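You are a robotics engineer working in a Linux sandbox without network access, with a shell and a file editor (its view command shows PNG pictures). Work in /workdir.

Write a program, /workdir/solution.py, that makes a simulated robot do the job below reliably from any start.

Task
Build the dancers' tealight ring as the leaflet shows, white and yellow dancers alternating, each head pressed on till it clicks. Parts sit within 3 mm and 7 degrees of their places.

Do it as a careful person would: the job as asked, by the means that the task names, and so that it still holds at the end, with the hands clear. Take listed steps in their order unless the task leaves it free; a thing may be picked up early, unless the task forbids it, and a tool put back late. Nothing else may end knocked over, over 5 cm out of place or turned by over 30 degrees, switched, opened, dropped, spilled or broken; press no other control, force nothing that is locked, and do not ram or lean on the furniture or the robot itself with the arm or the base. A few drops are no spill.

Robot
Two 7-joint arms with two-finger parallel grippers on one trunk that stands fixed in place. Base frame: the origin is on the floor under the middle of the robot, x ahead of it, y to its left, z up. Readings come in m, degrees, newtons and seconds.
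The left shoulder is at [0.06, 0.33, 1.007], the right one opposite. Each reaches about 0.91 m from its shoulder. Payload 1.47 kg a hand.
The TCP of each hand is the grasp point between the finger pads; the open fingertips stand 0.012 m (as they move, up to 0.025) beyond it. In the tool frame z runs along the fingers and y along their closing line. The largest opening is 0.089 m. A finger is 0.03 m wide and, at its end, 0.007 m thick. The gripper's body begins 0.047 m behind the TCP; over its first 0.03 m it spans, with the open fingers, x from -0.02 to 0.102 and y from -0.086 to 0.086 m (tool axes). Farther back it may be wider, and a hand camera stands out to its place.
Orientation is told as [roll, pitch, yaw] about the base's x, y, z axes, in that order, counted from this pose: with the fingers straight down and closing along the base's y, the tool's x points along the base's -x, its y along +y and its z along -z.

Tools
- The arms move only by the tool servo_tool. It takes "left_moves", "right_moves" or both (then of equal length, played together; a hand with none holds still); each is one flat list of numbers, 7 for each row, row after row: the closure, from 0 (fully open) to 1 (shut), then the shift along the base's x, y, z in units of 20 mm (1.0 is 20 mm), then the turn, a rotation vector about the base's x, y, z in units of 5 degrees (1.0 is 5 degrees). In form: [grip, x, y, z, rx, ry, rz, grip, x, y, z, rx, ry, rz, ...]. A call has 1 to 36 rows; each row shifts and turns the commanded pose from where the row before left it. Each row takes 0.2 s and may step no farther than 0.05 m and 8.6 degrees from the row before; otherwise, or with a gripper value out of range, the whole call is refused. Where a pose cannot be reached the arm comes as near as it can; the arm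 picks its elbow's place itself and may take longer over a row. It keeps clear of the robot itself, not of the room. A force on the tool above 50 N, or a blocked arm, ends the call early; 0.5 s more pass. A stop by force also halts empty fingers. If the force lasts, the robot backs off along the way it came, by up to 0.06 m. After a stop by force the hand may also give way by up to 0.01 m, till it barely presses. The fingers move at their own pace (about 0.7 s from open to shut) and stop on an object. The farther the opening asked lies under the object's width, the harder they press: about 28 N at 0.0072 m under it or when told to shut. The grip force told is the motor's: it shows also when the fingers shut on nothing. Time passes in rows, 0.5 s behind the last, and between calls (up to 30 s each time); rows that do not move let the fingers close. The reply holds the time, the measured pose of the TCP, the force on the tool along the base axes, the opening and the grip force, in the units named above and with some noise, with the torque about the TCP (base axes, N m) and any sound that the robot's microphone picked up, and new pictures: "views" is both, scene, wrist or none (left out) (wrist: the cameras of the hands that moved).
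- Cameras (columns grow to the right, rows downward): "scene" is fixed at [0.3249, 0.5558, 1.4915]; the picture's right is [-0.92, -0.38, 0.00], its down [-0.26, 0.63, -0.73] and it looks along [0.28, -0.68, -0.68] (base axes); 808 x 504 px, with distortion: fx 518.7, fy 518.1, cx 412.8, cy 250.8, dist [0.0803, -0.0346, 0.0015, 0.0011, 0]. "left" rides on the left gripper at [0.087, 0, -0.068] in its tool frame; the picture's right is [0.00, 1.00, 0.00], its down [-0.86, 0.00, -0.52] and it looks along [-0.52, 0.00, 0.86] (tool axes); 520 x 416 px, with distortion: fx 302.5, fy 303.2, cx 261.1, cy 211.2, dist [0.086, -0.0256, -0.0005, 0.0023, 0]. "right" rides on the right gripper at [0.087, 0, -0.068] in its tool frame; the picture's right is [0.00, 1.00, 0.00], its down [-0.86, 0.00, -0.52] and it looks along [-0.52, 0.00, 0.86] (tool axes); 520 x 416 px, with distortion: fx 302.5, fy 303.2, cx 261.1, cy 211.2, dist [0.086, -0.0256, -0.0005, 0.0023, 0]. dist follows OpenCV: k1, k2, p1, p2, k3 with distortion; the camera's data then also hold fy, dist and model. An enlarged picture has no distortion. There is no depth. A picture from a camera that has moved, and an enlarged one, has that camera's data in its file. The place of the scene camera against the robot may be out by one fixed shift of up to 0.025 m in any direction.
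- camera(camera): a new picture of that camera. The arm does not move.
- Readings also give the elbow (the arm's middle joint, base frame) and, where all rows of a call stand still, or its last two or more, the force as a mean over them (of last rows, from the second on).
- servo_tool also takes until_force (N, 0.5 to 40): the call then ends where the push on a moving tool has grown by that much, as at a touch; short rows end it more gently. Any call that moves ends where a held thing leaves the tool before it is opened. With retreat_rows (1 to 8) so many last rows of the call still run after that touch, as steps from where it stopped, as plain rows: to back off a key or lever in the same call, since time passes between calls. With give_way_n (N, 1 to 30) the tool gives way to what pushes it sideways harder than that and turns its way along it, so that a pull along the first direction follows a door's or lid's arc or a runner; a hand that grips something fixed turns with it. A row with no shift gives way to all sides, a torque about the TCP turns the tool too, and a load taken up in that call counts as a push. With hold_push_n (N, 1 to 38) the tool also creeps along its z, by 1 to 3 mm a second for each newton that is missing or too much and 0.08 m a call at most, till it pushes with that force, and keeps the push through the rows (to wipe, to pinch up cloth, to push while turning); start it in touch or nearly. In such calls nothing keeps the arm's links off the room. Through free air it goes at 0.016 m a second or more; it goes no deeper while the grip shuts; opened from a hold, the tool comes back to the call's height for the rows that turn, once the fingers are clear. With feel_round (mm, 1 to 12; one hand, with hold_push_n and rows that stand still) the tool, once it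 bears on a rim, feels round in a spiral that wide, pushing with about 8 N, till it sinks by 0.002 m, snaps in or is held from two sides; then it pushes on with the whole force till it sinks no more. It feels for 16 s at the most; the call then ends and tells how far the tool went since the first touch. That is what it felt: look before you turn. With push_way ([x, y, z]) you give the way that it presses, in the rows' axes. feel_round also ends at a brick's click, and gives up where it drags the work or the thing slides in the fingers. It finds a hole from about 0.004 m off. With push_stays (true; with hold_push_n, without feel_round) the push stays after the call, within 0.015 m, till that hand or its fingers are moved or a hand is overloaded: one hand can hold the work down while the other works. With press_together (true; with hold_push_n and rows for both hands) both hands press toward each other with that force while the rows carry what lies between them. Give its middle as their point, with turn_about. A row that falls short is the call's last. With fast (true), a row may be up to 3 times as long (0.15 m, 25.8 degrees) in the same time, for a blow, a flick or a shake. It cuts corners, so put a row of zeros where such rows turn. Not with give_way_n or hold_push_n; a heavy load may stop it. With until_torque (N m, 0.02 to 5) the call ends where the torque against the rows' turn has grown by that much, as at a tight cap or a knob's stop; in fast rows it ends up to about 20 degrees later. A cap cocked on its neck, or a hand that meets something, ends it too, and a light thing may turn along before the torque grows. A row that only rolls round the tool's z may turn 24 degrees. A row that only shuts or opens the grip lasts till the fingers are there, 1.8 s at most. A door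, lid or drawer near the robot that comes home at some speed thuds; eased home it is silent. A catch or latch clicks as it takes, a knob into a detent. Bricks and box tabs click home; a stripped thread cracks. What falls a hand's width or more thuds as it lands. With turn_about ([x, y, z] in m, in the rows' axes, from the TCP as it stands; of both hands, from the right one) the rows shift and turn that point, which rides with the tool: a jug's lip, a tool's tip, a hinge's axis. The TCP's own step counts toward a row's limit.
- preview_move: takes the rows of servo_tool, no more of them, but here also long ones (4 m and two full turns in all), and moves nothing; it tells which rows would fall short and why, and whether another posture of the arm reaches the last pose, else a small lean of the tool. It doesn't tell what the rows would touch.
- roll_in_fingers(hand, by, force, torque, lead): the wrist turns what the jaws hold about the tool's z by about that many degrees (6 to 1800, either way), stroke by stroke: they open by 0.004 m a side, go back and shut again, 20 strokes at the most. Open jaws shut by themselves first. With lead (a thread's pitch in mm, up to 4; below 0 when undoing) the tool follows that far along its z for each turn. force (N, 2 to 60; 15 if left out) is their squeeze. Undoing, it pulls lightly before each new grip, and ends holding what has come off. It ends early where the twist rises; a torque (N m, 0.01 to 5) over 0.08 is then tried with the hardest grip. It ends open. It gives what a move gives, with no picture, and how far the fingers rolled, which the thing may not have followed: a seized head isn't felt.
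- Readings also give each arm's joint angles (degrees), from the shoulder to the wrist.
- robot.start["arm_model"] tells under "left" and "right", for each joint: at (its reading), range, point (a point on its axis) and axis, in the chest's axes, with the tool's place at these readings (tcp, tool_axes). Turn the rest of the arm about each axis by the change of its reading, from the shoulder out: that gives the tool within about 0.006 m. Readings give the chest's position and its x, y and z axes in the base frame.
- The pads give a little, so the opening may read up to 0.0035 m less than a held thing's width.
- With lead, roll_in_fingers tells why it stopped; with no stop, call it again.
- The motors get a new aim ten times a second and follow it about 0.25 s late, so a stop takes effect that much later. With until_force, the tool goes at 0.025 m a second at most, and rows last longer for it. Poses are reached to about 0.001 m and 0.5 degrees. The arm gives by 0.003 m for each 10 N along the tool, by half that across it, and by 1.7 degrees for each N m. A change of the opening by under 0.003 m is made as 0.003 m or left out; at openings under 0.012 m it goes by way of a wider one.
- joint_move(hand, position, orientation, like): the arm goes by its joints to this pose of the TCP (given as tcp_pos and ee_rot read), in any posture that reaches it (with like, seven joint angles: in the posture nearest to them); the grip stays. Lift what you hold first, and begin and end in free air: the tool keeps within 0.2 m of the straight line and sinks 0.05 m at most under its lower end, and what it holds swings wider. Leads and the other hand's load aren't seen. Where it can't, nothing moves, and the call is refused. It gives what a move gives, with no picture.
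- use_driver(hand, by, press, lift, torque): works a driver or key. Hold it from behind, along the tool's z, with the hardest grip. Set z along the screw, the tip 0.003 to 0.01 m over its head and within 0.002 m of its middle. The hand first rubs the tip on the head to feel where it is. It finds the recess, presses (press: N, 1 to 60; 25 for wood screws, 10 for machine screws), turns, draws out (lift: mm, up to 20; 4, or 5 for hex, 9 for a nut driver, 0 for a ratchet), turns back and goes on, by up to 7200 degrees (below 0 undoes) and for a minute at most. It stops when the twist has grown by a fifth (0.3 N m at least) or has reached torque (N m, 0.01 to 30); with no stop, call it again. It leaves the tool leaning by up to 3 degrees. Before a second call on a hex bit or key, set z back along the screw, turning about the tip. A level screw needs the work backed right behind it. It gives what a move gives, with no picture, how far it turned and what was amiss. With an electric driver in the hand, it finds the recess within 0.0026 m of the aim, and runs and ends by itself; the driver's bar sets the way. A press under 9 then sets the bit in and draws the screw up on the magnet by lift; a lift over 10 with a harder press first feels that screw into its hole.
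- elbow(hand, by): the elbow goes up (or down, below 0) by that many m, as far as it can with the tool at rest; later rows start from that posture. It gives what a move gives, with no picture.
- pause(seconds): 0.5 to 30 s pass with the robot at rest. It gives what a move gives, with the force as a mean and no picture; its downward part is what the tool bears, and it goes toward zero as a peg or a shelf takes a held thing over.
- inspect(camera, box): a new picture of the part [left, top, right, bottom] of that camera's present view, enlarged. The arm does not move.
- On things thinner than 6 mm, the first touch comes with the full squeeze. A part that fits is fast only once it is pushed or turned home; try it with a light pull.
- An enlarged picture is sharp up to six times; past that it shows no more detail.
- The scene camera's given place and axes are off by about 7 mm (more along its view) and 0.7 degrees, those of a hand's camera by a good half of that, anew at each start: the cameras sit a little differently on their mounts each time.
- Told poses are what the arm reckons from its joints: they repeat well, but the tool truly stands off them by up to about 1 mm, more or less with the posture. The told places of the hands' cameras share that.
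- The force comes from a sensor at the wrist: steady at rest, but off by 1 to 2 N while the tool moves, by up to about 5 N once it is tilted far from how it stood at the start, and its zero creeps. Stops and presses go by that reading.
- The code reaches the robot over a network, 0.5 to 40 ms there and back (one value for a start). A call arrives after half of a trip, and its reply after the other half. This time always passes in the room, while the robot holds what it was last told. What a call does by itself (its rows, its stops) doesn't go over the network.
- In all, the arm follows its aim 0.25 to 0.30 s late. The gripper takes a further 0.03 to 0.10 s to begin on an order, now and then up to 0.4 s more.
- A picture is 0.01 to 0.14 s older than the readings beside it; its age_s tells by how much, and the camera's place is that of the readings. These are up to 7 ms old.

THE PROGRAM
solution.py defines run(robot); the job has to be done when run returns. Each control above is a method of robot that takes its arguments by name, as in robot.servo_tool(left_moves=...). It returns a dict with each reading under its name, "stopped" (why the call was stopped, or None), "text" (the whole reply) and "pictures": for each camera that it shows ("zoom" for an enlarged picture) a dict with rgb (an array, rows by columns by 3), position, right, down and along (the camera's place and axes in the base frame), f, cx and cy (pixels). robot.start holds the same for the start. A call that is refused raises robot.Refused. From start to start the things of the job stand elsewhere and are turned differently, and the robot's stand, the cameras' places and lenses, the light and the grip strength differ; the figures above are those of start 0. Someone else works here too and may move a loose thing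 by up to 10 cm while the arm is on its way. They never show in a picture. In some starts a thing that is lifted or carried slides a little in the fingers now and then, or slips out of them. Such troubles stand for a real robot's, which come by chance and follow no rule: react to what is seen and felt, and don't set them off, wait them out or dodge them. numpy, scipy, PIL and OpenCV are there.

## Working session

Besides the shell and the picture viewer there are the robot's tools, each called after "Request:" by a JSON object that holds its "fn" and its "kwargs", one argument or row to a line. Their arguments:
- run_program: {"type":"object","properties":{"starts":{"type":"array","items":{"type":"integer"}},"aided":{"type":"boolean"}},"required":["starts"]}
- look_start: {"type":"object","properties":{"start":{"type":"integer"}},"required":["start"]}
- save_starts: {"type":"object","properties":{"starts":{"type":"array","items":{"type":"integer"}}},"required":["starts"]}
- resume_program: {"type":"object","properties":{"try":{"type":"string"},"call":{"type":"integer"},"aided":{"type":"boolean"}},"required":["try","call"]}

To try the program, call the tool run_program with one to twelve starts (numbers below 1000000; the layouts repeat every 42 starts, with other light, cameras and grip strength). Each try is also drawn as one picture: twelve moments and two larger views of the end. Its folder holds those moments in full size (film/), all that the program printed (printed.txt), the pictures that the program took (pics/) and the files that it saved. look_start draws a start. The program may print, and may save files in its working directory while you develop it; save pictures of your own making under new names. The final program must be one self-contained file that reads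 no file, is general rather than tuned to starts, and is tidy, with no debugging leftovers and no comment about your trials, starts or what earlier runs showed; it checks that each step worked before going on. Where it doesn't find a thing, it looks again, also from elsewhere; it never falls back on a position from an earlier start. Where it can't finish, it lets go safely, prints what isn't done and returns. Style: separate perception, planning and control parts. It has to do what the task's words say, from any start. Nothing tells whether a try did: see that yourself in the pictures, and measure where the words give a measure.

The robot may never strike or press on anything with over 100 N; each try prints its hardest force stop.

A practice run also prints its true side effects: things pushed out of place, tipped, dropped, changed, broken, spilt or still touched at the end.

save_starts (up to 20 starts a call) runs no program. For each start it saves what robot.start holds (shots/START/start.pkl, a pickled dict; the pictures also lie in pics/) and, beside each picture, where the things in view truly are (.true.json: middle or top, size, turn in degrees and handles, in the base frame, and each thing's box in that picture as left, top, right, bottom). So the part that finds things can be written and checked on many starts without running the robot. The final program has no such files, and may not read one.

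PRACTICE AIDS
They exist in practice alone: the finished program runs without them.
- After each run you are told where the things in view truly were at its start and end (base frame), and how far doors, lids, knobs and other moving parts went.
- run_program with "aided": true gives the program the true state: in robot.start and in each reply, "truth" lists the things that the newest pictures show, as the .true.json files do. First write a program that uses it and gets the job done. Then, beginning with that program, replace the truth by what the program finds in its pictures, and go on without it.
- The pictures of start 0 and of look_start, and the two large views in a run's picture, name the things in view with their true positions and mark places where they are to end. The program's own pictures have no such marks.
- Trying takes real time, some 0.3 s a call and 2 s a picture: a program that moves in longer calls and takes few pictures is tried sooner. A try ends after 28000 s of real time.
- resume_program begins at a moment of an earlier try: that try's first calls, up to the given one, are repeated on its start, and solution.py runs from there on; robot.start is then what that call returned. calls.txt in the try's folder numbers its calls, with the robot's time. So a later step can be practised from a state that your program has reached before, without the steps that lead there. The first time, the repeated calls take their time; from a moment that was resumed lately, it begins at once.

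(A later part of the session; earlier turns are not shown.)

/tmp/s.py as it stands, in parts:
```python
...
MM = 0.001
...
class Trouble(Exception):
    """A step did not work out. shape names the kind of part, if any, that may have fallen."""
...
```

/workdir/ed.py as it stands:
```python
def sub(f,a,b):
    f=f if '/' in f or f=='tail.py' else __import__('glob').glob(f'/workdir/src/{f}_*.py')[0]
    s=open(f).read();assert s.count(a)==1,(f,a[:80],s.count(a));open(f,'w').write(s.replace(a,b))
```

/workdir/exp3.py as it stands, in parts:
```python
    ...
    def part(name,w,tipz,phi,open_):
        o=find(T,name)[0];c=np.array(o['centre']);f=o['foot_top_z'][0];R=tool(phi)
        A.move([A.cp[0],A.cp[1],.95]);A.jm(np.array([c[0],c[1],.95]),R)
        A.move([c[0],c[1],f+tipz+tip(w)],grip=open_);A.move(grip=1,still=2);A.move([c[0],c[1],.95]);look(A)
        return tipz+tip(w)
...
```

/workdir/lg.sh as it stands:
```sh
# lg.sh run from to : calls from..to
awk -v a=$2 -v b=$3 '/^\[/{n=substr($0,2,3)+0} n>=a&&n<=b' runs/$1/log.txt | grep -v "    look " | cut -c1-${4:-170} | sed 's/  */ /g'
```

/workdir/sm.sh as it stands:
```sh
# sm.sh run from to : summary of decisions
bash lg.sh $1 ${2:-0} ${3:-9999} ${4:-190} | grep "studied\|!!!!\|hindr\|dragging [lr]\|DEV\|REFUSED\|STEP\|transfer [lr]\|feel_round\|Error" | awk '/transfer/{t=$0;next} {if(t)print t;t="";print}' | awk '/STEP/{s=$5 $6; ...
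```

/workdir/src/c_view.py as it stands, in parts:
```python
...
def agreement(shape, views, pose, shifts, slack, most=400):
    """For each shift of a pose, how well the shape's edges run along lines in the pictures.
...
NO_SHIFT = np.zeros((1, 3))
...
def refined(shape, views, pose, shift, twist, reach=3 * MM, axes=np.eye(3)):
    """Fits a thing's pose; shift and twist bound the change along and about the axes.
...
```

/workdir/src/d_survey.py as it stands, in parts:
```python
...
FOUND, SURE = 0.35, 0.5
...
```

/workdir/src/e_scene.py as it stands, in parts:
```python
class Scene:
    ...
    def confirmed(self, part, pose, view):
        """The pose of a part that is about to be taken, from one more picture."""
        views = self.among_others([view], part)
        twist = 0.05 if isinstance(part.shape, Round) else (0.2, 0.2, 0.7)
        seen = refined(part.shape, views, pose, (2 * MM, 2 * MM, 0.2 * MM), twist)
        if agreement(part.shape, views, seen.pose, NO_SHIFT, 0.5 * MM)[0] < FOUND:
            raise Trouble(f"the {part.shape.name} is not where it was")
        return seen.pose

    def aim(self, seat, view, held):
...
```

```bash
cd /workdir; python - <<'E'
from ed import sub
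sub('e','''        seen = refined(part.shape, views, pose, (2 * MM, 2 * MM, 0.2 * MM), twist)
        if agreement(part.shape, views, seen.pose, NO_SHIFT, 0.5 * MM)[0] < FOUND:
            raise Trouble(f"the {part.shape.name} is not where it was")
        return seen.pose
''','''        for reach, least in ((3 * MM, FOUND), (7 * MM, SURE)):
            seen = refined(part.shape, views, pose, (2 * MM, 2 * MM, 0.2 * MM), twist, reach)
            if agreement(part.shape, views, seen.pose, NO_SHIFT, 0.5 * MM)[0] > least:
                return seen.pose
        raise Trouble(f"the {part.shape.name} is not where it was")
''')
E
bash lg.sh 038_start170 381 560 200 | grep -av "seen_at_seat\|holds True\|joint\|two_look\|1.13\|1.129" | cut -c1-190 | head -120
```

```text
[381 566.7] in_hand head [ 0.3838 -0.1301 0.8717] lean 0.2 yaw 168.3 sc 0.82 | err [-0.2 -0.1 0.7] tilt 0 yaw -64.0 change [ 0. 0.2 -0.3] (0.1s)
[382 569.1] DEV DROP head at 1.0 [0.5803 0.1378 0.8806]
[383 571.1] . servo l 2r g0.65 d[0. 0. 0.] -> [0.5799 0.14 0.8991] F [ 0.5 0. -0.2] w 0.0308 
[383 571.1] !!!! TROUBLE DEV dropped head @ fill/_insert2
[383 571.1] ==== STEP filled 9 real 712
[402 598.6] find_disc disc [0.5426 0.0892 0.749 ] lean 0.0 yaw 53.2 sc 0.55 | err [-0.4 -1.8 0. ] tilt 0 yaw -97.0 ; leaflet [0.7601 0.1035 0.8699] lean 0.0 yaw -12.2 sc 0.90 (0.7s)
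[406 605.1] follow_disc disc [0.5428 0.0902 0.749 ] lean 0.0 yaw 53.1 sc 0.67 | err [-0.2 -0.8 0. ] tilt 0 yaw -97.0 (0.2s)
[406 605.1] holds False (0.1s)
[406 605.1] holds False (0.0s)
[406 605.1] holds False (0.1s)
[406 605.1] holds False (0.0s)
[406 605.1] holds False (0.0s)
[406 605.1] holds False (0.0s)
[406 605.1] list_loose 
 head [ 0.3782 -0.2528 0.7509] lean 0.1 yaw 0.0 sc 0.74
 head [ 0.7211 -0.1782 0.7478] lean 0.1 yaw -0.0 sc 0.69
 head [ 0.5593 -0.2645 0.7573] lean 0.2 yaw -0.0 sc 0.68
 head [ 0.4268 -0.1164 0.7462] lean 0.1 yaw 0.0 sc 0.67
 head [ 0.5188 -0.1816 0.757 ] lean 0.1 yaw 0.0 sc 0.66
 head [0.6148 0.2034 0.7822] lean 0.0 yaw -0.0 sc 0.44
 head [0.568 0.2052 0.766 ] lean 0.1 yaw -0.0 sc 0.44
 head [0.6164 0.3759 0.7581] lean 0.0 yaw 0.0 sc 0.43
 head [0.4554 0.395 0.7482] lean 0.1 yaw -0.0 sc 0.42
 head [0.6108 0.2358 0.7492] lean 0.1 yaw -0.0 sc 0.40
 head [0.4833 0.4213 0.7594] lean 0.1 yaw 0.0 sc 0.39
 head [0.5478 0.1257 0.7795] lean 0.2 yaw 0.0 sc 0.37 (0.0s)
[406 605.1] sought_fallen [] (0.0s)
[406 605.1] sought_fallen [] (0.0s)
[406 605.1] ==== STEP filled 9 real 755
[406 605.1] ==== STEP filled 9 real 755
[410 617.0] studied head [0.5526 0.1392 0.7571] lean 90.0 yaw 79.3 sc 0.34 | err [-28.4 3.2 -80.9] tilt 23 yaw -9.0 (0.8s)
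[415 625.3] studied head [ 0.3781 -0.2529 0.7495] lean 0.1 yaw -0.1 sc 0.80 | err [ 0.1 -0.9 0.5] tilt 0 yaw 12.0 (1.2s)
[415 625.3] with_hole_known 0 [[], [(38, -0.1), (38, -0.06)]] (0.0s)
[415 625.3] transfer right grip [ 0. 0. 28.] pitch 0 open 0.039 [[ 0.378 -0.253 0.768] tilt 0 cam 15 c0] [[0.579 0.139 0.852] tilt 0 cam 53 c15] (0.8s)
[416 628.8] . servo r 2r g0.56 d[0. 0. 0.] -> [ 0.3809 -0.2138 0.8905] F [-0.3 0.7 0.6] w 0.0391 
[418 630.6] confirmed head [ 0.3777 -0.2533 0.7495] lean 0.1 yaw -0.1 sc 0.00 | err [-0.3 -1.3 0.5] tilt 0 yaw 12.0 (0.1s)
[419 632.3] . servo r 5r g0.56 d[ -0.9 -1. -118.3] -> [ 0.3777 -0.2538 0.7943] F [-0.3 0.2 0. ] w 0.0389 
[420 632.3] confirmed head [ 0.3775 -0.2531 0.7495] lean 0.1 yaw -0.1 sc 0.00 | err [-0.5 -1.1 0.5] tilt 0 yaw 12.0 (0.0s)
[421 633.4] . servo r 2r g0.56 d[ -0.4 1.4 -16.6] -> [ 0.3777 -0.2527 0.786 ] F [-0.4 0.5 0. ] w 0.0389 
[422 634.9] . servo r 2r g0.56 d[ -0.4 -0.8 -36. ] {'until_force': 8} -> [ 0.3771 -0.2531 0.7678] F [0.1 0.1 0.3] w 0.0389 
[423 636.1] . servo r 2r g1.00 d[0. 0. 0.] -> [ 0.3771 -0.2531 0.7678] F [0. 0.1 0. ] w 0.0191 
[424 637.6] . servo r 5r g1.00 d[ 0. 0. 18.8] -> [ 0.3773 -0.2527 0.7833] F [-0.1 0.3 0. ] w 0.0191 
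[425 639.5] . servo r 6r g1.00 d[ 0. 0. 126.6] -> [ 0.377 -0.2532 0.8881] F [-0.5 0.1 -0.1] w 0.0191 
[426 639.5] in_hand head [ 0.3774 -0.2538 0.871 ] lean 0.5 yaw -165.1 sc 0.82 | err [-0.6 -0.8 0. ] tilt 2 yaw 12.0 change [ 0. 0.8 -1.2] (0.1s)
[428 642.6] in_hand head [0.581 0.1392 0.872 ] lean 0.3 yaw -126.9 sc 0.84 | err [ 0. -0.8 -0. ] tilt 2 yaw 29.0 change [-0. -0.1 0.1] (0.1s)
[428 642.6] follow_disc disc [0.5429 0.0897 0.749 ] lean 0.0 yaw 53.3 sc 0.62 | err [-0.1 -1.3 0. ] tilt 0 yaw -97.0 (0.1s)
[429 643.9] . servo r 2r g1.00 d[ -3.4 -2. -22.9] -> [0.5785 0.1383 0.8775] F [-0.1 0.1 0. ] w 0.0191 
[430 643.9] in_hand head [0.5793 0.1381 0.8607] lean 0.4 yaw -127.0 sc 0.84 | err [ 0.3 -0.9 -0.3] tilt 2 yaw 29.0 change [-0.1 0.1 -0.4] (0.1s)
[430 643.9] follow_disc disc [0.543 0.0896 0.749 ] lean 0.0 yaw 53.2 sc 0.63 | err [-0. -1.4 0. ] tilt 0 yaw -97.0 (0.1s)
[431 645.5] . servo r 2r g1.00 d[ 0.3 0.1 -27.5] {'until_force': 8} -> [0.5798 0.14 0.8743] F [-0.2 0.2 1. ] w 0.0189 stopped in row 2 (right hand): the force on the tool changed by as muc
[431 645.5] !!!! TROUBLE the right hand met something @ fill/_insert2/insert/move
[431 645.5] ==== STEP filled 9 real 800
[432 646.5] . servo r 2r g1.00 d[ 0. 0. 26.] -> [0.5793 0.1398 0.8863] F [0. 0.3 0.1] w 0.0189 
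[434 648.3] find_disc disc [0.5424 0.0895 0.749 ] lean 0.0 yaw 53.3 sc 0.59 | err [-0.6 -1.5 0. ] tilt 0 yaw -97.0 ; leaflet [0.7601 0.1035 0.8699] lean 0.0 yaw -12.2 sc 0.90 (0.1s)
[434 648.3] ==== STEP filled 9 real 806
[436 650.4] in_hand head [ 0.5801 -0.1098 0.8704] lean 0.4 yaw -150.1 sc 0.84 | err [-0.9 -0.8 0.4] tilt 2 yaw 6.0 change [-0. 0.5 -0.5] (0.1s)
[437 652.3] . servo r 6r g1.00 d[ -0.3 -0.2 -128. ] -> [ 0.5801 -0.1091 0.7807] F [-0.4 0.1 0. ] w 0.0189 
[438 653.4] . servo r 2r g1.00 d[ -1.8 0.2 -13.3] {'until_force': 3} -> [ 0.5788 -0.1094 0.7743] F [-0.3 0.1 0.2] w 0.0189 
[439 654.5] . servo r 2r g0.73 d[0. 0. 0.] -> [ 0.5786 -0.1093 0.7743] F [-0.5 0. 0.1] w 0.0237 
[440 655.7] . servo r 2r g0.67 d[0. 0. 0.] -> [ 0.5786 -0.1093 0.7743] F [-0.4 0. 0. ] w 0.0297 
[441 656.7] . servo r 2r g0.67 d[ 0. 0. 40.] -> [ 0.5787 -0.1091 0.7938] F [-0.4 0.4 -0.2] w 0.0297 
[441 656.7] ==== STEP filled 9 real 817
[442 658.5] . servo r 5r g0.67 d[ 0. 0. 115.] -> [ 0.5787 -0.1089 0.8862] F [-0.5 0.2 0.3] w 0.0297 
[446 663.5] studied head [ 0.5793 -0.1101 0.757 ] lean 0.0 yaw -149.0 sc 0.82 | err [-0.7 -1.1 -0. ] tilt 0 yaw 6.0 (1.2s)
[446 663.5] with_hole_known 0 [[], [(39, -0.08), (38, -0.08)]] (0.0s)
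[446 663.5] transfer left grip [ 0. 0. 28.] pitch 0 open 0.039 [[ 0.579 -0.11 0.775] tilt 0 cam 1 c4] [[0.579 0.138 0.852] tilt 0 cam 83 c7] (0.3s)
[452 673.4] confirmed head [ 0.5793 -0.1094 0.757 ] lean 0.0 yaw -149.0 sc 0.00 | err [-0.7 -0.4 -0. ] tilt 0 yaw 6.0 (0.0s)
[453 675.9] . servo l 5r g0.56 d[ 0.4 -0.8 -108. ] -> [ 0.5797 -0.1112 0.8024] F [ 0.2 0. -0.5] w 0.0389 
[454 675.9] confirmed head [ 0.5793 -0.1088 0.757 ] lean 0.0 yaw -149.0 sc 0.00 | err [-0.7 0.2 -0. ] tilt 0 yaw 6.0 (0.0s)
[455 677.1] . servo l 2r g0.56 d[ -0.9 4.7 -17.8] -> [ 0.5795 -0.1086 0.7935] F [ 0.4 0.1 -0.6] w 0.0389 
[456 678.6] . servo l 2r g0.56 d[ -0.5 -0.5 -36. ] {'until_force': 8} -> [ 0.5794 -0.1084 0.7763] F [ 0.2 0.1 -0.6] w 0.0389 
[457 680.0] . servo l 2r g1.00 d[0. 0. 0.] -> [ 0.5794 -0.1084 0.7763] F [ 0.2 0.1 -0.7] w 0.0189 
[458 681.6] . servo l 5r g1.00 d[ 0. 0. 18.8] -> [ 0.5792 -0.1084 0.791 ] F [ 0.2 0. -0.6] w 0.0189 
[459 683.2] . servo l 5r g1.00 d[ 0. 0. 123.5] -> [ 0.5795 -0.1089 0.8902] F [ 0.3 0.1 -0.6] w 0.0189 
[460 683.2] in_hand head [ 0.5793 -0.1093 0.8713] lean 0.2 yaw -179.0 sc 0.85 | err [-0.7 -0.3 -0.7] tilt 1 yaw 6.0 change [-0. 0.4 -0.4] (0.1s)
[462 685.3] in_hand head [0.5788 0.1387 0.8704] lean 0.5 yaw -97.1 sc 0.73 | err [-0.2 -0.3 -0.6] tilt 1 yaw 88.0 change [-0. -0.4 0. ] (0.1s)
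[462 685.3] follow_disc disc [0.5427 0.0903 0.749 ] lean 0.0 yaw 53.2 sc 0.58 | err [-0.3 -0.7 0. ] tilt 0 yaw -97.0 (0.1s)
[463 686.5] . servo l 2r g1.00 d[ 0.9 0.9 -19.9] -> [0.5797 0.1389 0.8798] F [ 0.2 0.3 -0.6] w 0.0189 
[464 686.5] in_hand head [0.5797 0.1386 0.8609] lean 0.3 yaw -96.5 sc 0.72 | err [ 0.7 -0.4 -0.1] tilt 1 yaw 88.0 change [-0. 0.1 -0. ] (0.1s)
[464 686.5] follow_disc disc [0.5431 0.09 0.749 ] lean 0.0 yaw 53.2 sc 0.59 | err [ 0.1 -1. 0. ] tilt 0 yaw -97.0 (0.1s)
[465 688.2] . servo l 2r g1.00 d[ -0.2 0.1 -27.8] {'until_force': 8} -> [0.5809 0.1389 0.8719] F [0.1 0.3 0.1] w 0.0189 stopped in row 2 (left hand): the force on the tool changed by as much
[465 688.2] !!!! TROUBLE the left hand met something @ fill/_insert2/insert/move
[465 688.2] ==== STEP filled 9 real 856
[466 689.2] . servo l 2r g1.00 d[ 0. 0. 35.1] -> [0.581 0.1387 0.8894] F [ 0.4 0.1 -0.6] w 0.0189 
[468 692.6] find_disc disc [0.5424 0.0899 0.749 ] lean 0.0 yaw 53.2 sc 0.54 | err [-0.6 -1.1 0. ] tilt 0 yaw -97.0 ; leaflet [0.7601 0.1035 0.8699] lean 0.0 yaw -12.2 sc 0.90 (0.1s)
[468 692.6] ==== STEP filled 9 real 864
[470 694.1] in_hand head [0.5791 0.1394 0.8709] lean 0.1 yaw 113.0 sc 0.63 | err [ 0.1 1.4 -0.1] tilt 1 yaw -61.0 change [-0. 0. -0.1] (0.1s)
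[470 694.1] follow_disc disc [0.5429 0.0905 0.749 ] lean 0.0 yaw 53.3 sc 0.65 | err [-0.1 -0.5 0. ] tilt 0 yaw -97.0 (0.1s)
[471 695.3] . servo l 2r g1.00 d[ 0.9 0.4 -20.9] -> [0.5795 0.1389 0.8787] F [ 0.3 0.2 -0.5] w 0.0189 
[472 695.3] in_hand head [0.5795 0.1392 0.8596] lean 0.1 yaw 113.6 sc 0.65 | err [-0.5 1.2 -1.4] tilt 1 yaw -61.0 change [ 0.1 -0.2 0.3] (0.1s)
[472 695.3] follow_disc disc [0.5433 0.0903 0.749 ] lean 0.0 yaw 53.3 sc 0.63 | err [ 0.3 -0.7 0. ] tilt 0 yaw -97.0 (0.1s)
[473 696.8] . servo l 2r g1.00 d[ 0.7 0.4 -25.3] {'until_force': 8} -> [0.5817 0.1384 0.8713] F [-0.8 0.7 6.8] w 0.0189 
[474 697.9] . servo l 2r g1.00 d[ -3.7 1.4 -10.5] {'until_force': 8} -> [0.5812 0.1382 0.8701] F [-0.4 0.3 11.4] w 0.0189 
[475 698.9] . servo l 2r g1.00 d[-2.7 1.8 -8.1] {'until_force': 8} -> [0.5804 0.1389 0.8674] F [ 0.6 -0.4 12.6] w 0.0184 
[476 702.0] . servo l 13r g1.00 d[0. 0. 0.] {'hold_push_n': 3} -> [0.5782 0.1399 0.8678] F [ 0.9 -0.2 3.3] w 0.0184 
[477 718.8] . servo l 2r g1.00 d[0. 0. 0.] {'hold_push_n': 6, 'feel_round': 4} -> [0.5786 0.1397 0.8675] F [ 0.8 -0.3 6.1] w 0.0184 
[477 718.8] !!!! TROUBLE the head does not go in @ carry_on/_insert2/insert
[477 718.8] ==== STEP filled 9 real 922
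[478 719.8] . servo l 2r g1.00 d[ 0. 0. 44.2] -> [0.5759 0.1403 0.8848] F [ 0.2 0.1 -0.5] w 0.0184 
[480 721.3] find_disc disc [0.5424 0.0902 0.749 ] lean 0.0 yaw 53.2 sc 0.54 | err [-0.6 -0.8 0. ] tilt 0 yaw -97.0 ; leaflet [0.7601 0.1035 0.8699] lean 0.0 yaw -12.2 sc 0.90 (0.1s)
[480 721.3] ==== STEP filled 9 real 927
[482 724.1] in_hand head [ 0.5821 -0.1104 0.8753] lean 0.3 yaw 149.8 sc 0.89 | err [-0.9 0.6 -0.7] tilt 4 yaw -19.0 change [-0.1 0.2 -4.5] (0.1s)
[483 726.1] . servo l 6r g1.00 d[ -0.2 0.5 -134.2] -> [ 0.582 -0.1089 0.7773] F [ 0.4 0.2 -0.3] w 0.0184 
[484 727.2] . servo l 2r g1.00 d[ 0.4 -2.2 -10.5] {'until_force': 3} -> [ 0.5823 -0.1093 0.7734] F [ 0.1 0.1 -0.3] w 0.0184 stopped in row 2 (left hand): the force on the tool changed by as 
[485 728.4] . servo l 2r g0.74 d[0. 0. 0.] -> [ 0.5823 -0.1093 0.7733] F [ 0.1 0.1 -0.4] w 0.0237 
[486 729.6] . servo l 2r g0.67 d[0. 0. 0.] -> [ 0.5823 -0.1093 0.7733] F [ 0. 0.2 -0.5] w 0.0297 
[487 731.4] . servo l 2r g0.67 d[ 0. 0. 40.] -> [ 0.5823 -0.1097 0.7927] F [ 0.1 0.2 -0.3] w 0.0297 
[487 731.4] ==== STEP filled 9 real 939
[488 733.1] . servo l 5r g0.67 d[ 0. 0. 116.3] -> [ 0.5823 -0.1106 0.8864] F [ 0.2 0.1 -0.5] w 0.0297 
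[493 742.1] studied head [ 0.5822 -0.11 0.7571] lean 0.0 yaw 147.9 sc 0.87 | err [ 0.2 -0. 0.1] tilt 0 yaw -19.0 (1.2s)
[493 742.1] with_hole_known 0 [[], [(38, -0.06), (38, -0.05)]] (0.0s)
[493 742.1] transfer left grip [-5. 0. 28.] pitch 0 open 0.039 [[ 0.582 -0.105 0.776] tilt 0 cam 88 c7] [[0.584 0.141 0.852] tilt 0 cam 23 c2] (0.7s)
[497 751.9] confirmed head [ 0.5828 -0.1107 0.7571] lean 0.0 yaw 147.9 sc 0.00 | err [ 0.8 -0.7 0.1] tilt 0 yaw -19.0 (0.0s)
[498 753.5] . servo l 5r g0.56 d[ 1.1 -0.6 -108.7] -> [ 0.5829 -0.1054 0.8021] F [ 0.3 -0.1 -0.5] w 0.0389 
[499 753.5] confirmed TROUBLE the head is not where it was
[499 753.5] !!!! TROUBLE the head is not where it was @ fill/pick/confirmed
[499 753.5] ==== STEP filled 9 real 959
[500 755.2] . servo l 5r g0.56 d[ 0. 0. 103.8] -> [ 0.5832 -0.1055 0.8852] F [ 0.2 -0.2 -0.4] w 0.0389 
[519 781.8] find_disc disc [0.5427 0.0895 0.749 ] lean 0.0 yaw 53.3 sc 0.53 | err [-0.3 -1.5 0. ] tilt 0 yaw -97.0 ; leaflet [0.7601 0.1035 0.8699] lean 0.0 yaw -12.2 sc 0.90 (0.7s)
[523 787.1] follow_disc disc [0.5425 0.0902 0.749 ] lean 0.0 yaw 53.2 sc 0.66 | err [-0.5 -0.8 0. ] tilt 0 yaw -97.0 (0.2s)
```

```bash
cd /workdir; bash sm.sh 038_start154 390 1148 | grep -v STEP | cut -c1-180 | head -80
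```

```text
[390 543.1] studied head [ 0.4698 -0.2304 0.7568] lean 0.2 yaw 0.6 sc 0.83 | err [-0.2 -0.4 -0.2] tilt 0 yaw -90.0 
[390 543.1] transfer right grip [ 0. 0. 28.] pitch 0 open 0.039 [[ 0.47 -0.23 0.775] tilt 0 cam 16 c0] [[0.533 0.056 0.852] tilt 0 cam 62 c2] 
[395 548.6] !!!! TROUBLE the head is not where it was @ fill/pick/confirmed
[424 590.3] studied head [ 0.5239 -0.4242 0.7492] lean 0.1 yaw 2.5 sc 0.85 | err [ 0.9 -0.2 0.2] tilt 0 yaw -98.0 
[424 590.3] transfer right grip [ 0. 0. 28.] pitch 0 open 0.039 [[ 0.524 -0.424 0.768] tilt 0 cam -12 c0] [[0.534 0.057 0.852] tilt 0 cam 77 c2] 
[436 604.7] DEV DROP head at 0.63 [ 0.5896 -0.1338 0.8864]
[437 605.9] !!!! TROUBLE DEV dropped head @ fill/_insert2
[465 650.4] studied head [ 0.3554 -0.2926 0.7535] lean 0.1 yaw 1.4 sc 0.09 | err [1.4 2.4 4.5] tilt 0 yaw 115.0 
[469 656.1] studied head [0.5004 0.0002 0.7888] lean 0.1 yaw -0.9 sc 0.00 | err [-25.6 80.2 38.8] tilt 90 yaw -138.0 
[473 660.6] studied head [ 0.5262 -0.0813 0.7486] lean 90.0 yaw 42.0 sc 0.83 | err [ 0.2 -1.3 -1.4] tilt 90 yaw -138.0 
[475 663.3] hindrances [('white dancer', array([ 0.51, -0.05, 0.79]), True), ('yellow dancer', array([ 0.55, -0. , 0.79]), True), ('yellow dancer', array([ 0.45, -0.03, 0.79]), Tru
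[475 663.3] transfer right grip [ 0. 0. 82.] pitch 0 open 0.028 [[ 0.51 -0.047 0.83 ] tilt 0 cam 17 c20] [[ 0.62 -0.37 0.822] tilt 0 cam 60 c2] 
[500 698.1] studied head [ 0.5259 -0.0809 0.7485] lean 90.0 yaw 43.9 sc 0.83 | err [-0.1 -0.9 -1.5] tilt 90 yaw -138.0 
[511 717.3] hindrances [] 
[511 717.3] !!!! TROUBLE no hand can take the head @ make_room/unblock
[549 783.0] studied head [ 0.3576 -0.3 0.7569] lean 90.0 yaw -81.6 sc 0.32 | err [ 3.6 -5. 7.9] tilt 0 yaw 115.0 
[553 787.7] studied head [ 0.3828 -0.368 0.7485] lean 0.0 yaw -0.7 sc 0.82 | err [-0.2 -1. -0.5] tilt 0 yaw 50.0 
[557 793.7] studied white dancer [ 0.62 -0.3704 0.7826] lean 0.2 yaw 60.2 sc 0.70 | err [ 0. -0.4 -0.4] tilt 0 yaw -120.0 
[561 800.2] studied white dancer [ 0.4741 -0.0128 0.819 ] lean 102.0 yaw -51.4 sc 0.04 | err [23.1 19.2 28. ] tilt 0 yaw 137.0 
[565 810.8] studied head [ 0.5262 -0.0804 0.7488] lean 90.0 yaw 43.5 sc 0.86 | err [ 0.2 -0.4 -1.2] tilt 90 yaw -138.0 
[573 822.7] hindrances [('head', array([ 0.54, -0.07, 0.78]), False), ('yellow dancer', array([ 0.55, -0. , 0.79]), True), ('yellow dancer', array([ 0.45, -0.03, 0.79]), True), ('t
[577 834.3] studied head [ 0.5369 -0.0762 0.7509] lean 0.0 yaw 0.9 sc 0.00 | err [10.9 3.8 0.9] tilt 90 yaw -138.0 
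[581 838.6] studied head [ 0.5261 -0.0812 0.7487] lean 90.0 yaw 42.7 sc 0.86 | err [ 0.1 -1.2 -1.3] tilt 90 yaw -138.0 
[587 847.8] transfer right grip [20. 0. 20.] pitch 55 open 0.039 [[ 0.462 -0.162 0.778] tilt 35 cam -0 c79] [[ 0.529 -0.17 0.775] tilt 55 cam 150 c132] 
[587 847.8] hindrances [('yellow dancer', array([ 0.55, -0. , 0.79]), True), ('yellow dancer', array([ 0.45, -0.03, 0.79]), True), ('tube', array([0.49, 0.01, 0.8 ]), True)] 
[587 847.8] transfer right grip [ 0. 0. 82.] pitch 0 open 0.028 [[ 0.552 -0.002 0.83 ] tilt 0 cam 77 c20] [[ 0.548 -0.232 0.83 ] tilt 0 cam 30 c4] 
[613 910.8] studied head [ 0.5261 -0.0807 0.7488] lean 90.0 yaw 43.1 sc 0.84 | err [ 0.1 -0.7 -1.2] tilt 90 yaw -138.0 
[618 918.2] hindrances [('yellow dancer', array([ 0.45, -0.03, 0.79]), True), ('tube', array([0.49, 0.01, 0.8 ]), True)] 
[618 918.2] transfer right grip [ 0. 0. 82.] pitch 0 open 0.028 [[ 0.45 -0.033 0.83 ] tilt 0 cam 137 c36] [[ 0.508 -0.476 0.822] tilt 0 cam -30 c1] 
[643 954.1] studied head [ 0.5265 -0.0806 0.7488] lean 90.0 yaw 42.5 sc 0.83 | err [ 0.5 -0.6 -1.2] tilt 90 yaw -138.0 
[652 969.2] hindrances [('tube', array([0.49, 0.01, 0.8 ]), True)] 
[652 969.2] transfer left grip [ 0. 0. 68.] pitch 0 open 0.073 [[0.492 0.012 0.826] tilt 0 cam -13 c24] [[0.482 0.474 0.808] tilt 0 cam 150 c7] 
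[677 1006.1] studied head [ 0.5262 -0.0811 0.7488] lean 90.0 yaw 42.9 sc 0.85 | err [ 0.2 -1.1 -1.2] tilt 90 yaw -138.0 
[682 1014.6] hindrances [] 
[682 1014.6] !!!! TROUBLE no hand can take the head @ make_room/unblock
[720 1084.6] studied head [ 0.3825 -0.368 0.7482] lean 180.0 yaw 1.2 sc 0.79 | err [-0.5 -1. -0.8] tilt 0 yaw 50.0 
[724 1091.5] studied white dancer [ 0.6207 -0.3701 0.783 ] lean 0.1 yaw 60.2 sc 0.73 | err [ 0.7 -0.1 -0. ] tilt 0 yaw -120.0 
[728 1096.1] studied yellow dancer [ 0.5478 -0.2333 0.7905] lean 0.2 yaw -149.7 sc 0.75 | err [-0.2 -0.3 -0.5] tilt 0 yaw -150.0 
[732 1102.8] studied yellow dancer [ 0.5076 -0.4762 0.7827] lean 0.1 yaw 149.8 sc 0.75 | err [-0.4 -0.2 -0.3] tilt 0 yaw -30.0 
[737 1112.8] studied tube [0.4948 0.0138 0.8167] lean 0.9 yaw -1.4 sc 0.15 | err [ 11.8 -460.2 39.7] tilt 0 yaw -100.0 
[742 1122.4] studied yellow dancer [ 0.4514 -0.0326 0.7916] lean 2.1 yaw -44.1 sc 0.00 | err [ 18.4 -58.6 0.6] tilt 0 yaw -103.0 
[747 1134.4] studied yellow dancer [0.5013 0.0265 0.7706] lean 71.1 yaw -30.5 sc 0.09 | err [-31.7 -29.5 -20.4] tilt 0 yaw 137.0 
[752 1142.8] studied head [ 0.5263 -0.0813 0.7491] lean 90.0 yaw 41.4 sc 0.84 | err [ 0.3 -1.3 -0.9] tilt 90 yaw -138.0 
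[759 1152.5] transfer left grip [-22. 0. 9.] pitch -65 open 0.029 [[ 0.527 -0.082 0.772] tilt 25 cam -49 c104] [[ 0.373 -0.156 0.772] tilt 25 cam -30 c41] 
[786 1192.6] studied tube [0.4829 0.4738 0.7777] lean 0.1 yaw 1.6 sc 0.85 | err [-0.1 -0.2 0.7] tilt 0 yaw -100.0 
[786 1192.6] transfer left grip [ 0. 0. 68.] pitch 0 open 0.073 [[0.483 0.474 0.808] tilt 0 cam 17 c8] [[0.492 0.012 0.826] tilt 0 cam -133 c8] 
[812 1225.2] studied white dancer [ 0.62 -0.3702 0.7827] lean 0.1 yaw 60.2 sc 0.70 | err [ 0. -0.2 -0.3] tilt 0 yaw -120.0 
[812 1225.2] transfer right grip [ 0. 0. 82.] pitch 0 open 0.028 [[ 0.62 -0.37 0.821] tilt 0 cam 60 c2] [[ 0.51 -0.047 0.83 ] tilt 0 cam 17 c0] 
[837 1256.6] studied yellow dancer [ 0.5081 -0.4764 0.7826] lean 0.2 yaw 149.9 sc 0.76 | err [ 0.1 -0.4 -0.4] tilt 0 yaw -30.0 
[837 1256.6] transfer right grip [ 0. 0. 82.] pitch 0 open 0.028 [[ 0.508 -0.476 0.821] tilt 0 cam -30 c1] [[ 0.45 -0.034 0.83 ] tilt 0 cam -43 c17] 
[862 1284.7] studied yellow dancer [ 0.5481 -0.2336 0.791 ] lean 0.0 yaw -149.5 sc 0.75 | err [ 0.1 -0.6 0. ] tilt 0 yaw -150.0 
[862 1284.7] transfer right grip [ 0. 0. 82.] pitch 0 open 0.028 [[ 0.548 -0.234 0.829] tilt 0 cam 31 c1] [[ 0.551 -0.002 0.83 ] tilt 0 cam 78 c1] 
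[888 1312.8] studied head [ 0.3726 -0.1564 0.7487] lean 90.0 yaw -37.1 sc 0.82 | err [-0.4 -0.4 -0.3] tilt 90 yaw -120.0 
[893 1320.3] transfer right grip [20. 0. 20.] pitch 55 open 0.039 [[ 0.363 -0.151 0.769] tilt 35 cam 152 c55] [[ 0.458 -0.179 0.775] tilt 55 cam 120 c94] 
[921 1357.1] studied head [ 0.4472 -0.1611 0.7563] lean 0.0 yaw 2.5 sc 0.85 | err [-0.8 -1.1 -0.7] tilt 0 yaw 176.0 
[921 1357.1] transfer right grip [ 0. 0. 28.] pitch 0 open 0.039 [[ 0.447 -0.161 0.775] tilt 0 cam 18 c0] [[0.533 0.056 0.852] tilt 0 cam 17 c2] 
[957 1400.3] studied head [ 0.3831 -0.3682 0.7489] lean 0.0 yaw 0.1 sc 0.85 | err [ 0.1 -1.2 -0.1] tilt 0 yaw 50.0 
[961 1405.0] studied head [ 0.354 -0.2959 0.7491] lean 0.0 yaw -0.7 sc 0.85 | err [ 0. -0.9 0.1] tilt 0 yaw 115.0 
[961 1405.0] transfer right grip [ 0. 0. 28.] pitch 0 open 0.039 [[ 0.354 -0.296 0.768] tilt 0 cam -1 c0] [[0.433 0.025 0.852] tilt 0 cam 77 c2] 
[998 1450.9] studied head [ 0.4457 -0.3612 0.7484] lean 0.0 yaw 1.3 sc 0.82 | err [-0.3 -0.2 -0.6] tilt 0 yaw -19.0 
```

```bash
cd /workdir && ls && wc -l src/*.py && cat build.sh dbuild.sh && ls runs | tail -5
```

```text
build.sh
cases.pkl
cases.py
cover.py
cover2.py
dbuild.sh
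dev.py
dv.py
e1.py
e2.py
ed.py
endv.py
exp1.py
exp2.py
exp3.py
exp4.py
geo.py
hd.pkl
hd.py
hd0.pkl
hd1.pkl
kin.py
lg.sh
lib0.py
lib1.py
lint.py
ll.sh
mont.py
o1.txt
o2.txt
p1.py
pics
proto.py
reg.py
restock.py
runs
short.sh
shots
slide.pkl
sm.sh
solution.py
src
src_bak_017
src_bak_018
src_bak_023
src_bak_025
src_bak_027
src_bak_036
src_bak_038
start0
t1.py
t10.py
t2.py
t3.py
t4.py
t5.py
t6.py
t7.py
t8.py
t9.py
t_101.py
t_134.py
t_171.py
t_90.py
t_a.py
t_b.py
t_cal.py
t_cal2.py
t_close.py
t_col.py
t_edge.py
t_far.py
t_hand.py
t_hd.py
t_miss.py
t_pl.py
t_ring.py
t_slide.py
t_slide2.py
t_un.py
tail.py
tr.sh
v2.py
v3.py
v4.py
v5.py
v6.py
x.py
x_tail.py
   117 src/a_base.py
   385 src/b_shapes.py
   310 src/c_view.py
   208 src/d_survey.py
    94 src/d_tumble.py
   204 src/e_scene.py
   643 src/f_plan.py
   164 src/g_control.py
   487 src/h_job.py
  2612 total
cd /workdir; cat src/[a-z]_*.py > ${1:-solution.py}
# dbuild.sh [stop_at] [try call]
cd /workdir; cat src/[a-z]_*.py tail.py > solution.py
echo "MAX_SETBACKS = ${MS:-4}" >> solution.py; echo "STOP_AT = ${1:-None}" >> solution.py
if [ -n "$2" ]; then echo "RESUME = ('$2', $3)" >> solution.py; else echo "RESUME = None" >> solution.py; fi
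echo "DROPS, SEED, TILT = ${DROPS:-[]}, ${SEED:-0}, ${TILT:-15}" >> solution.py
python lint.py solution.py
038_start155
038_start168
038_start169
038_start170
038_start172
```

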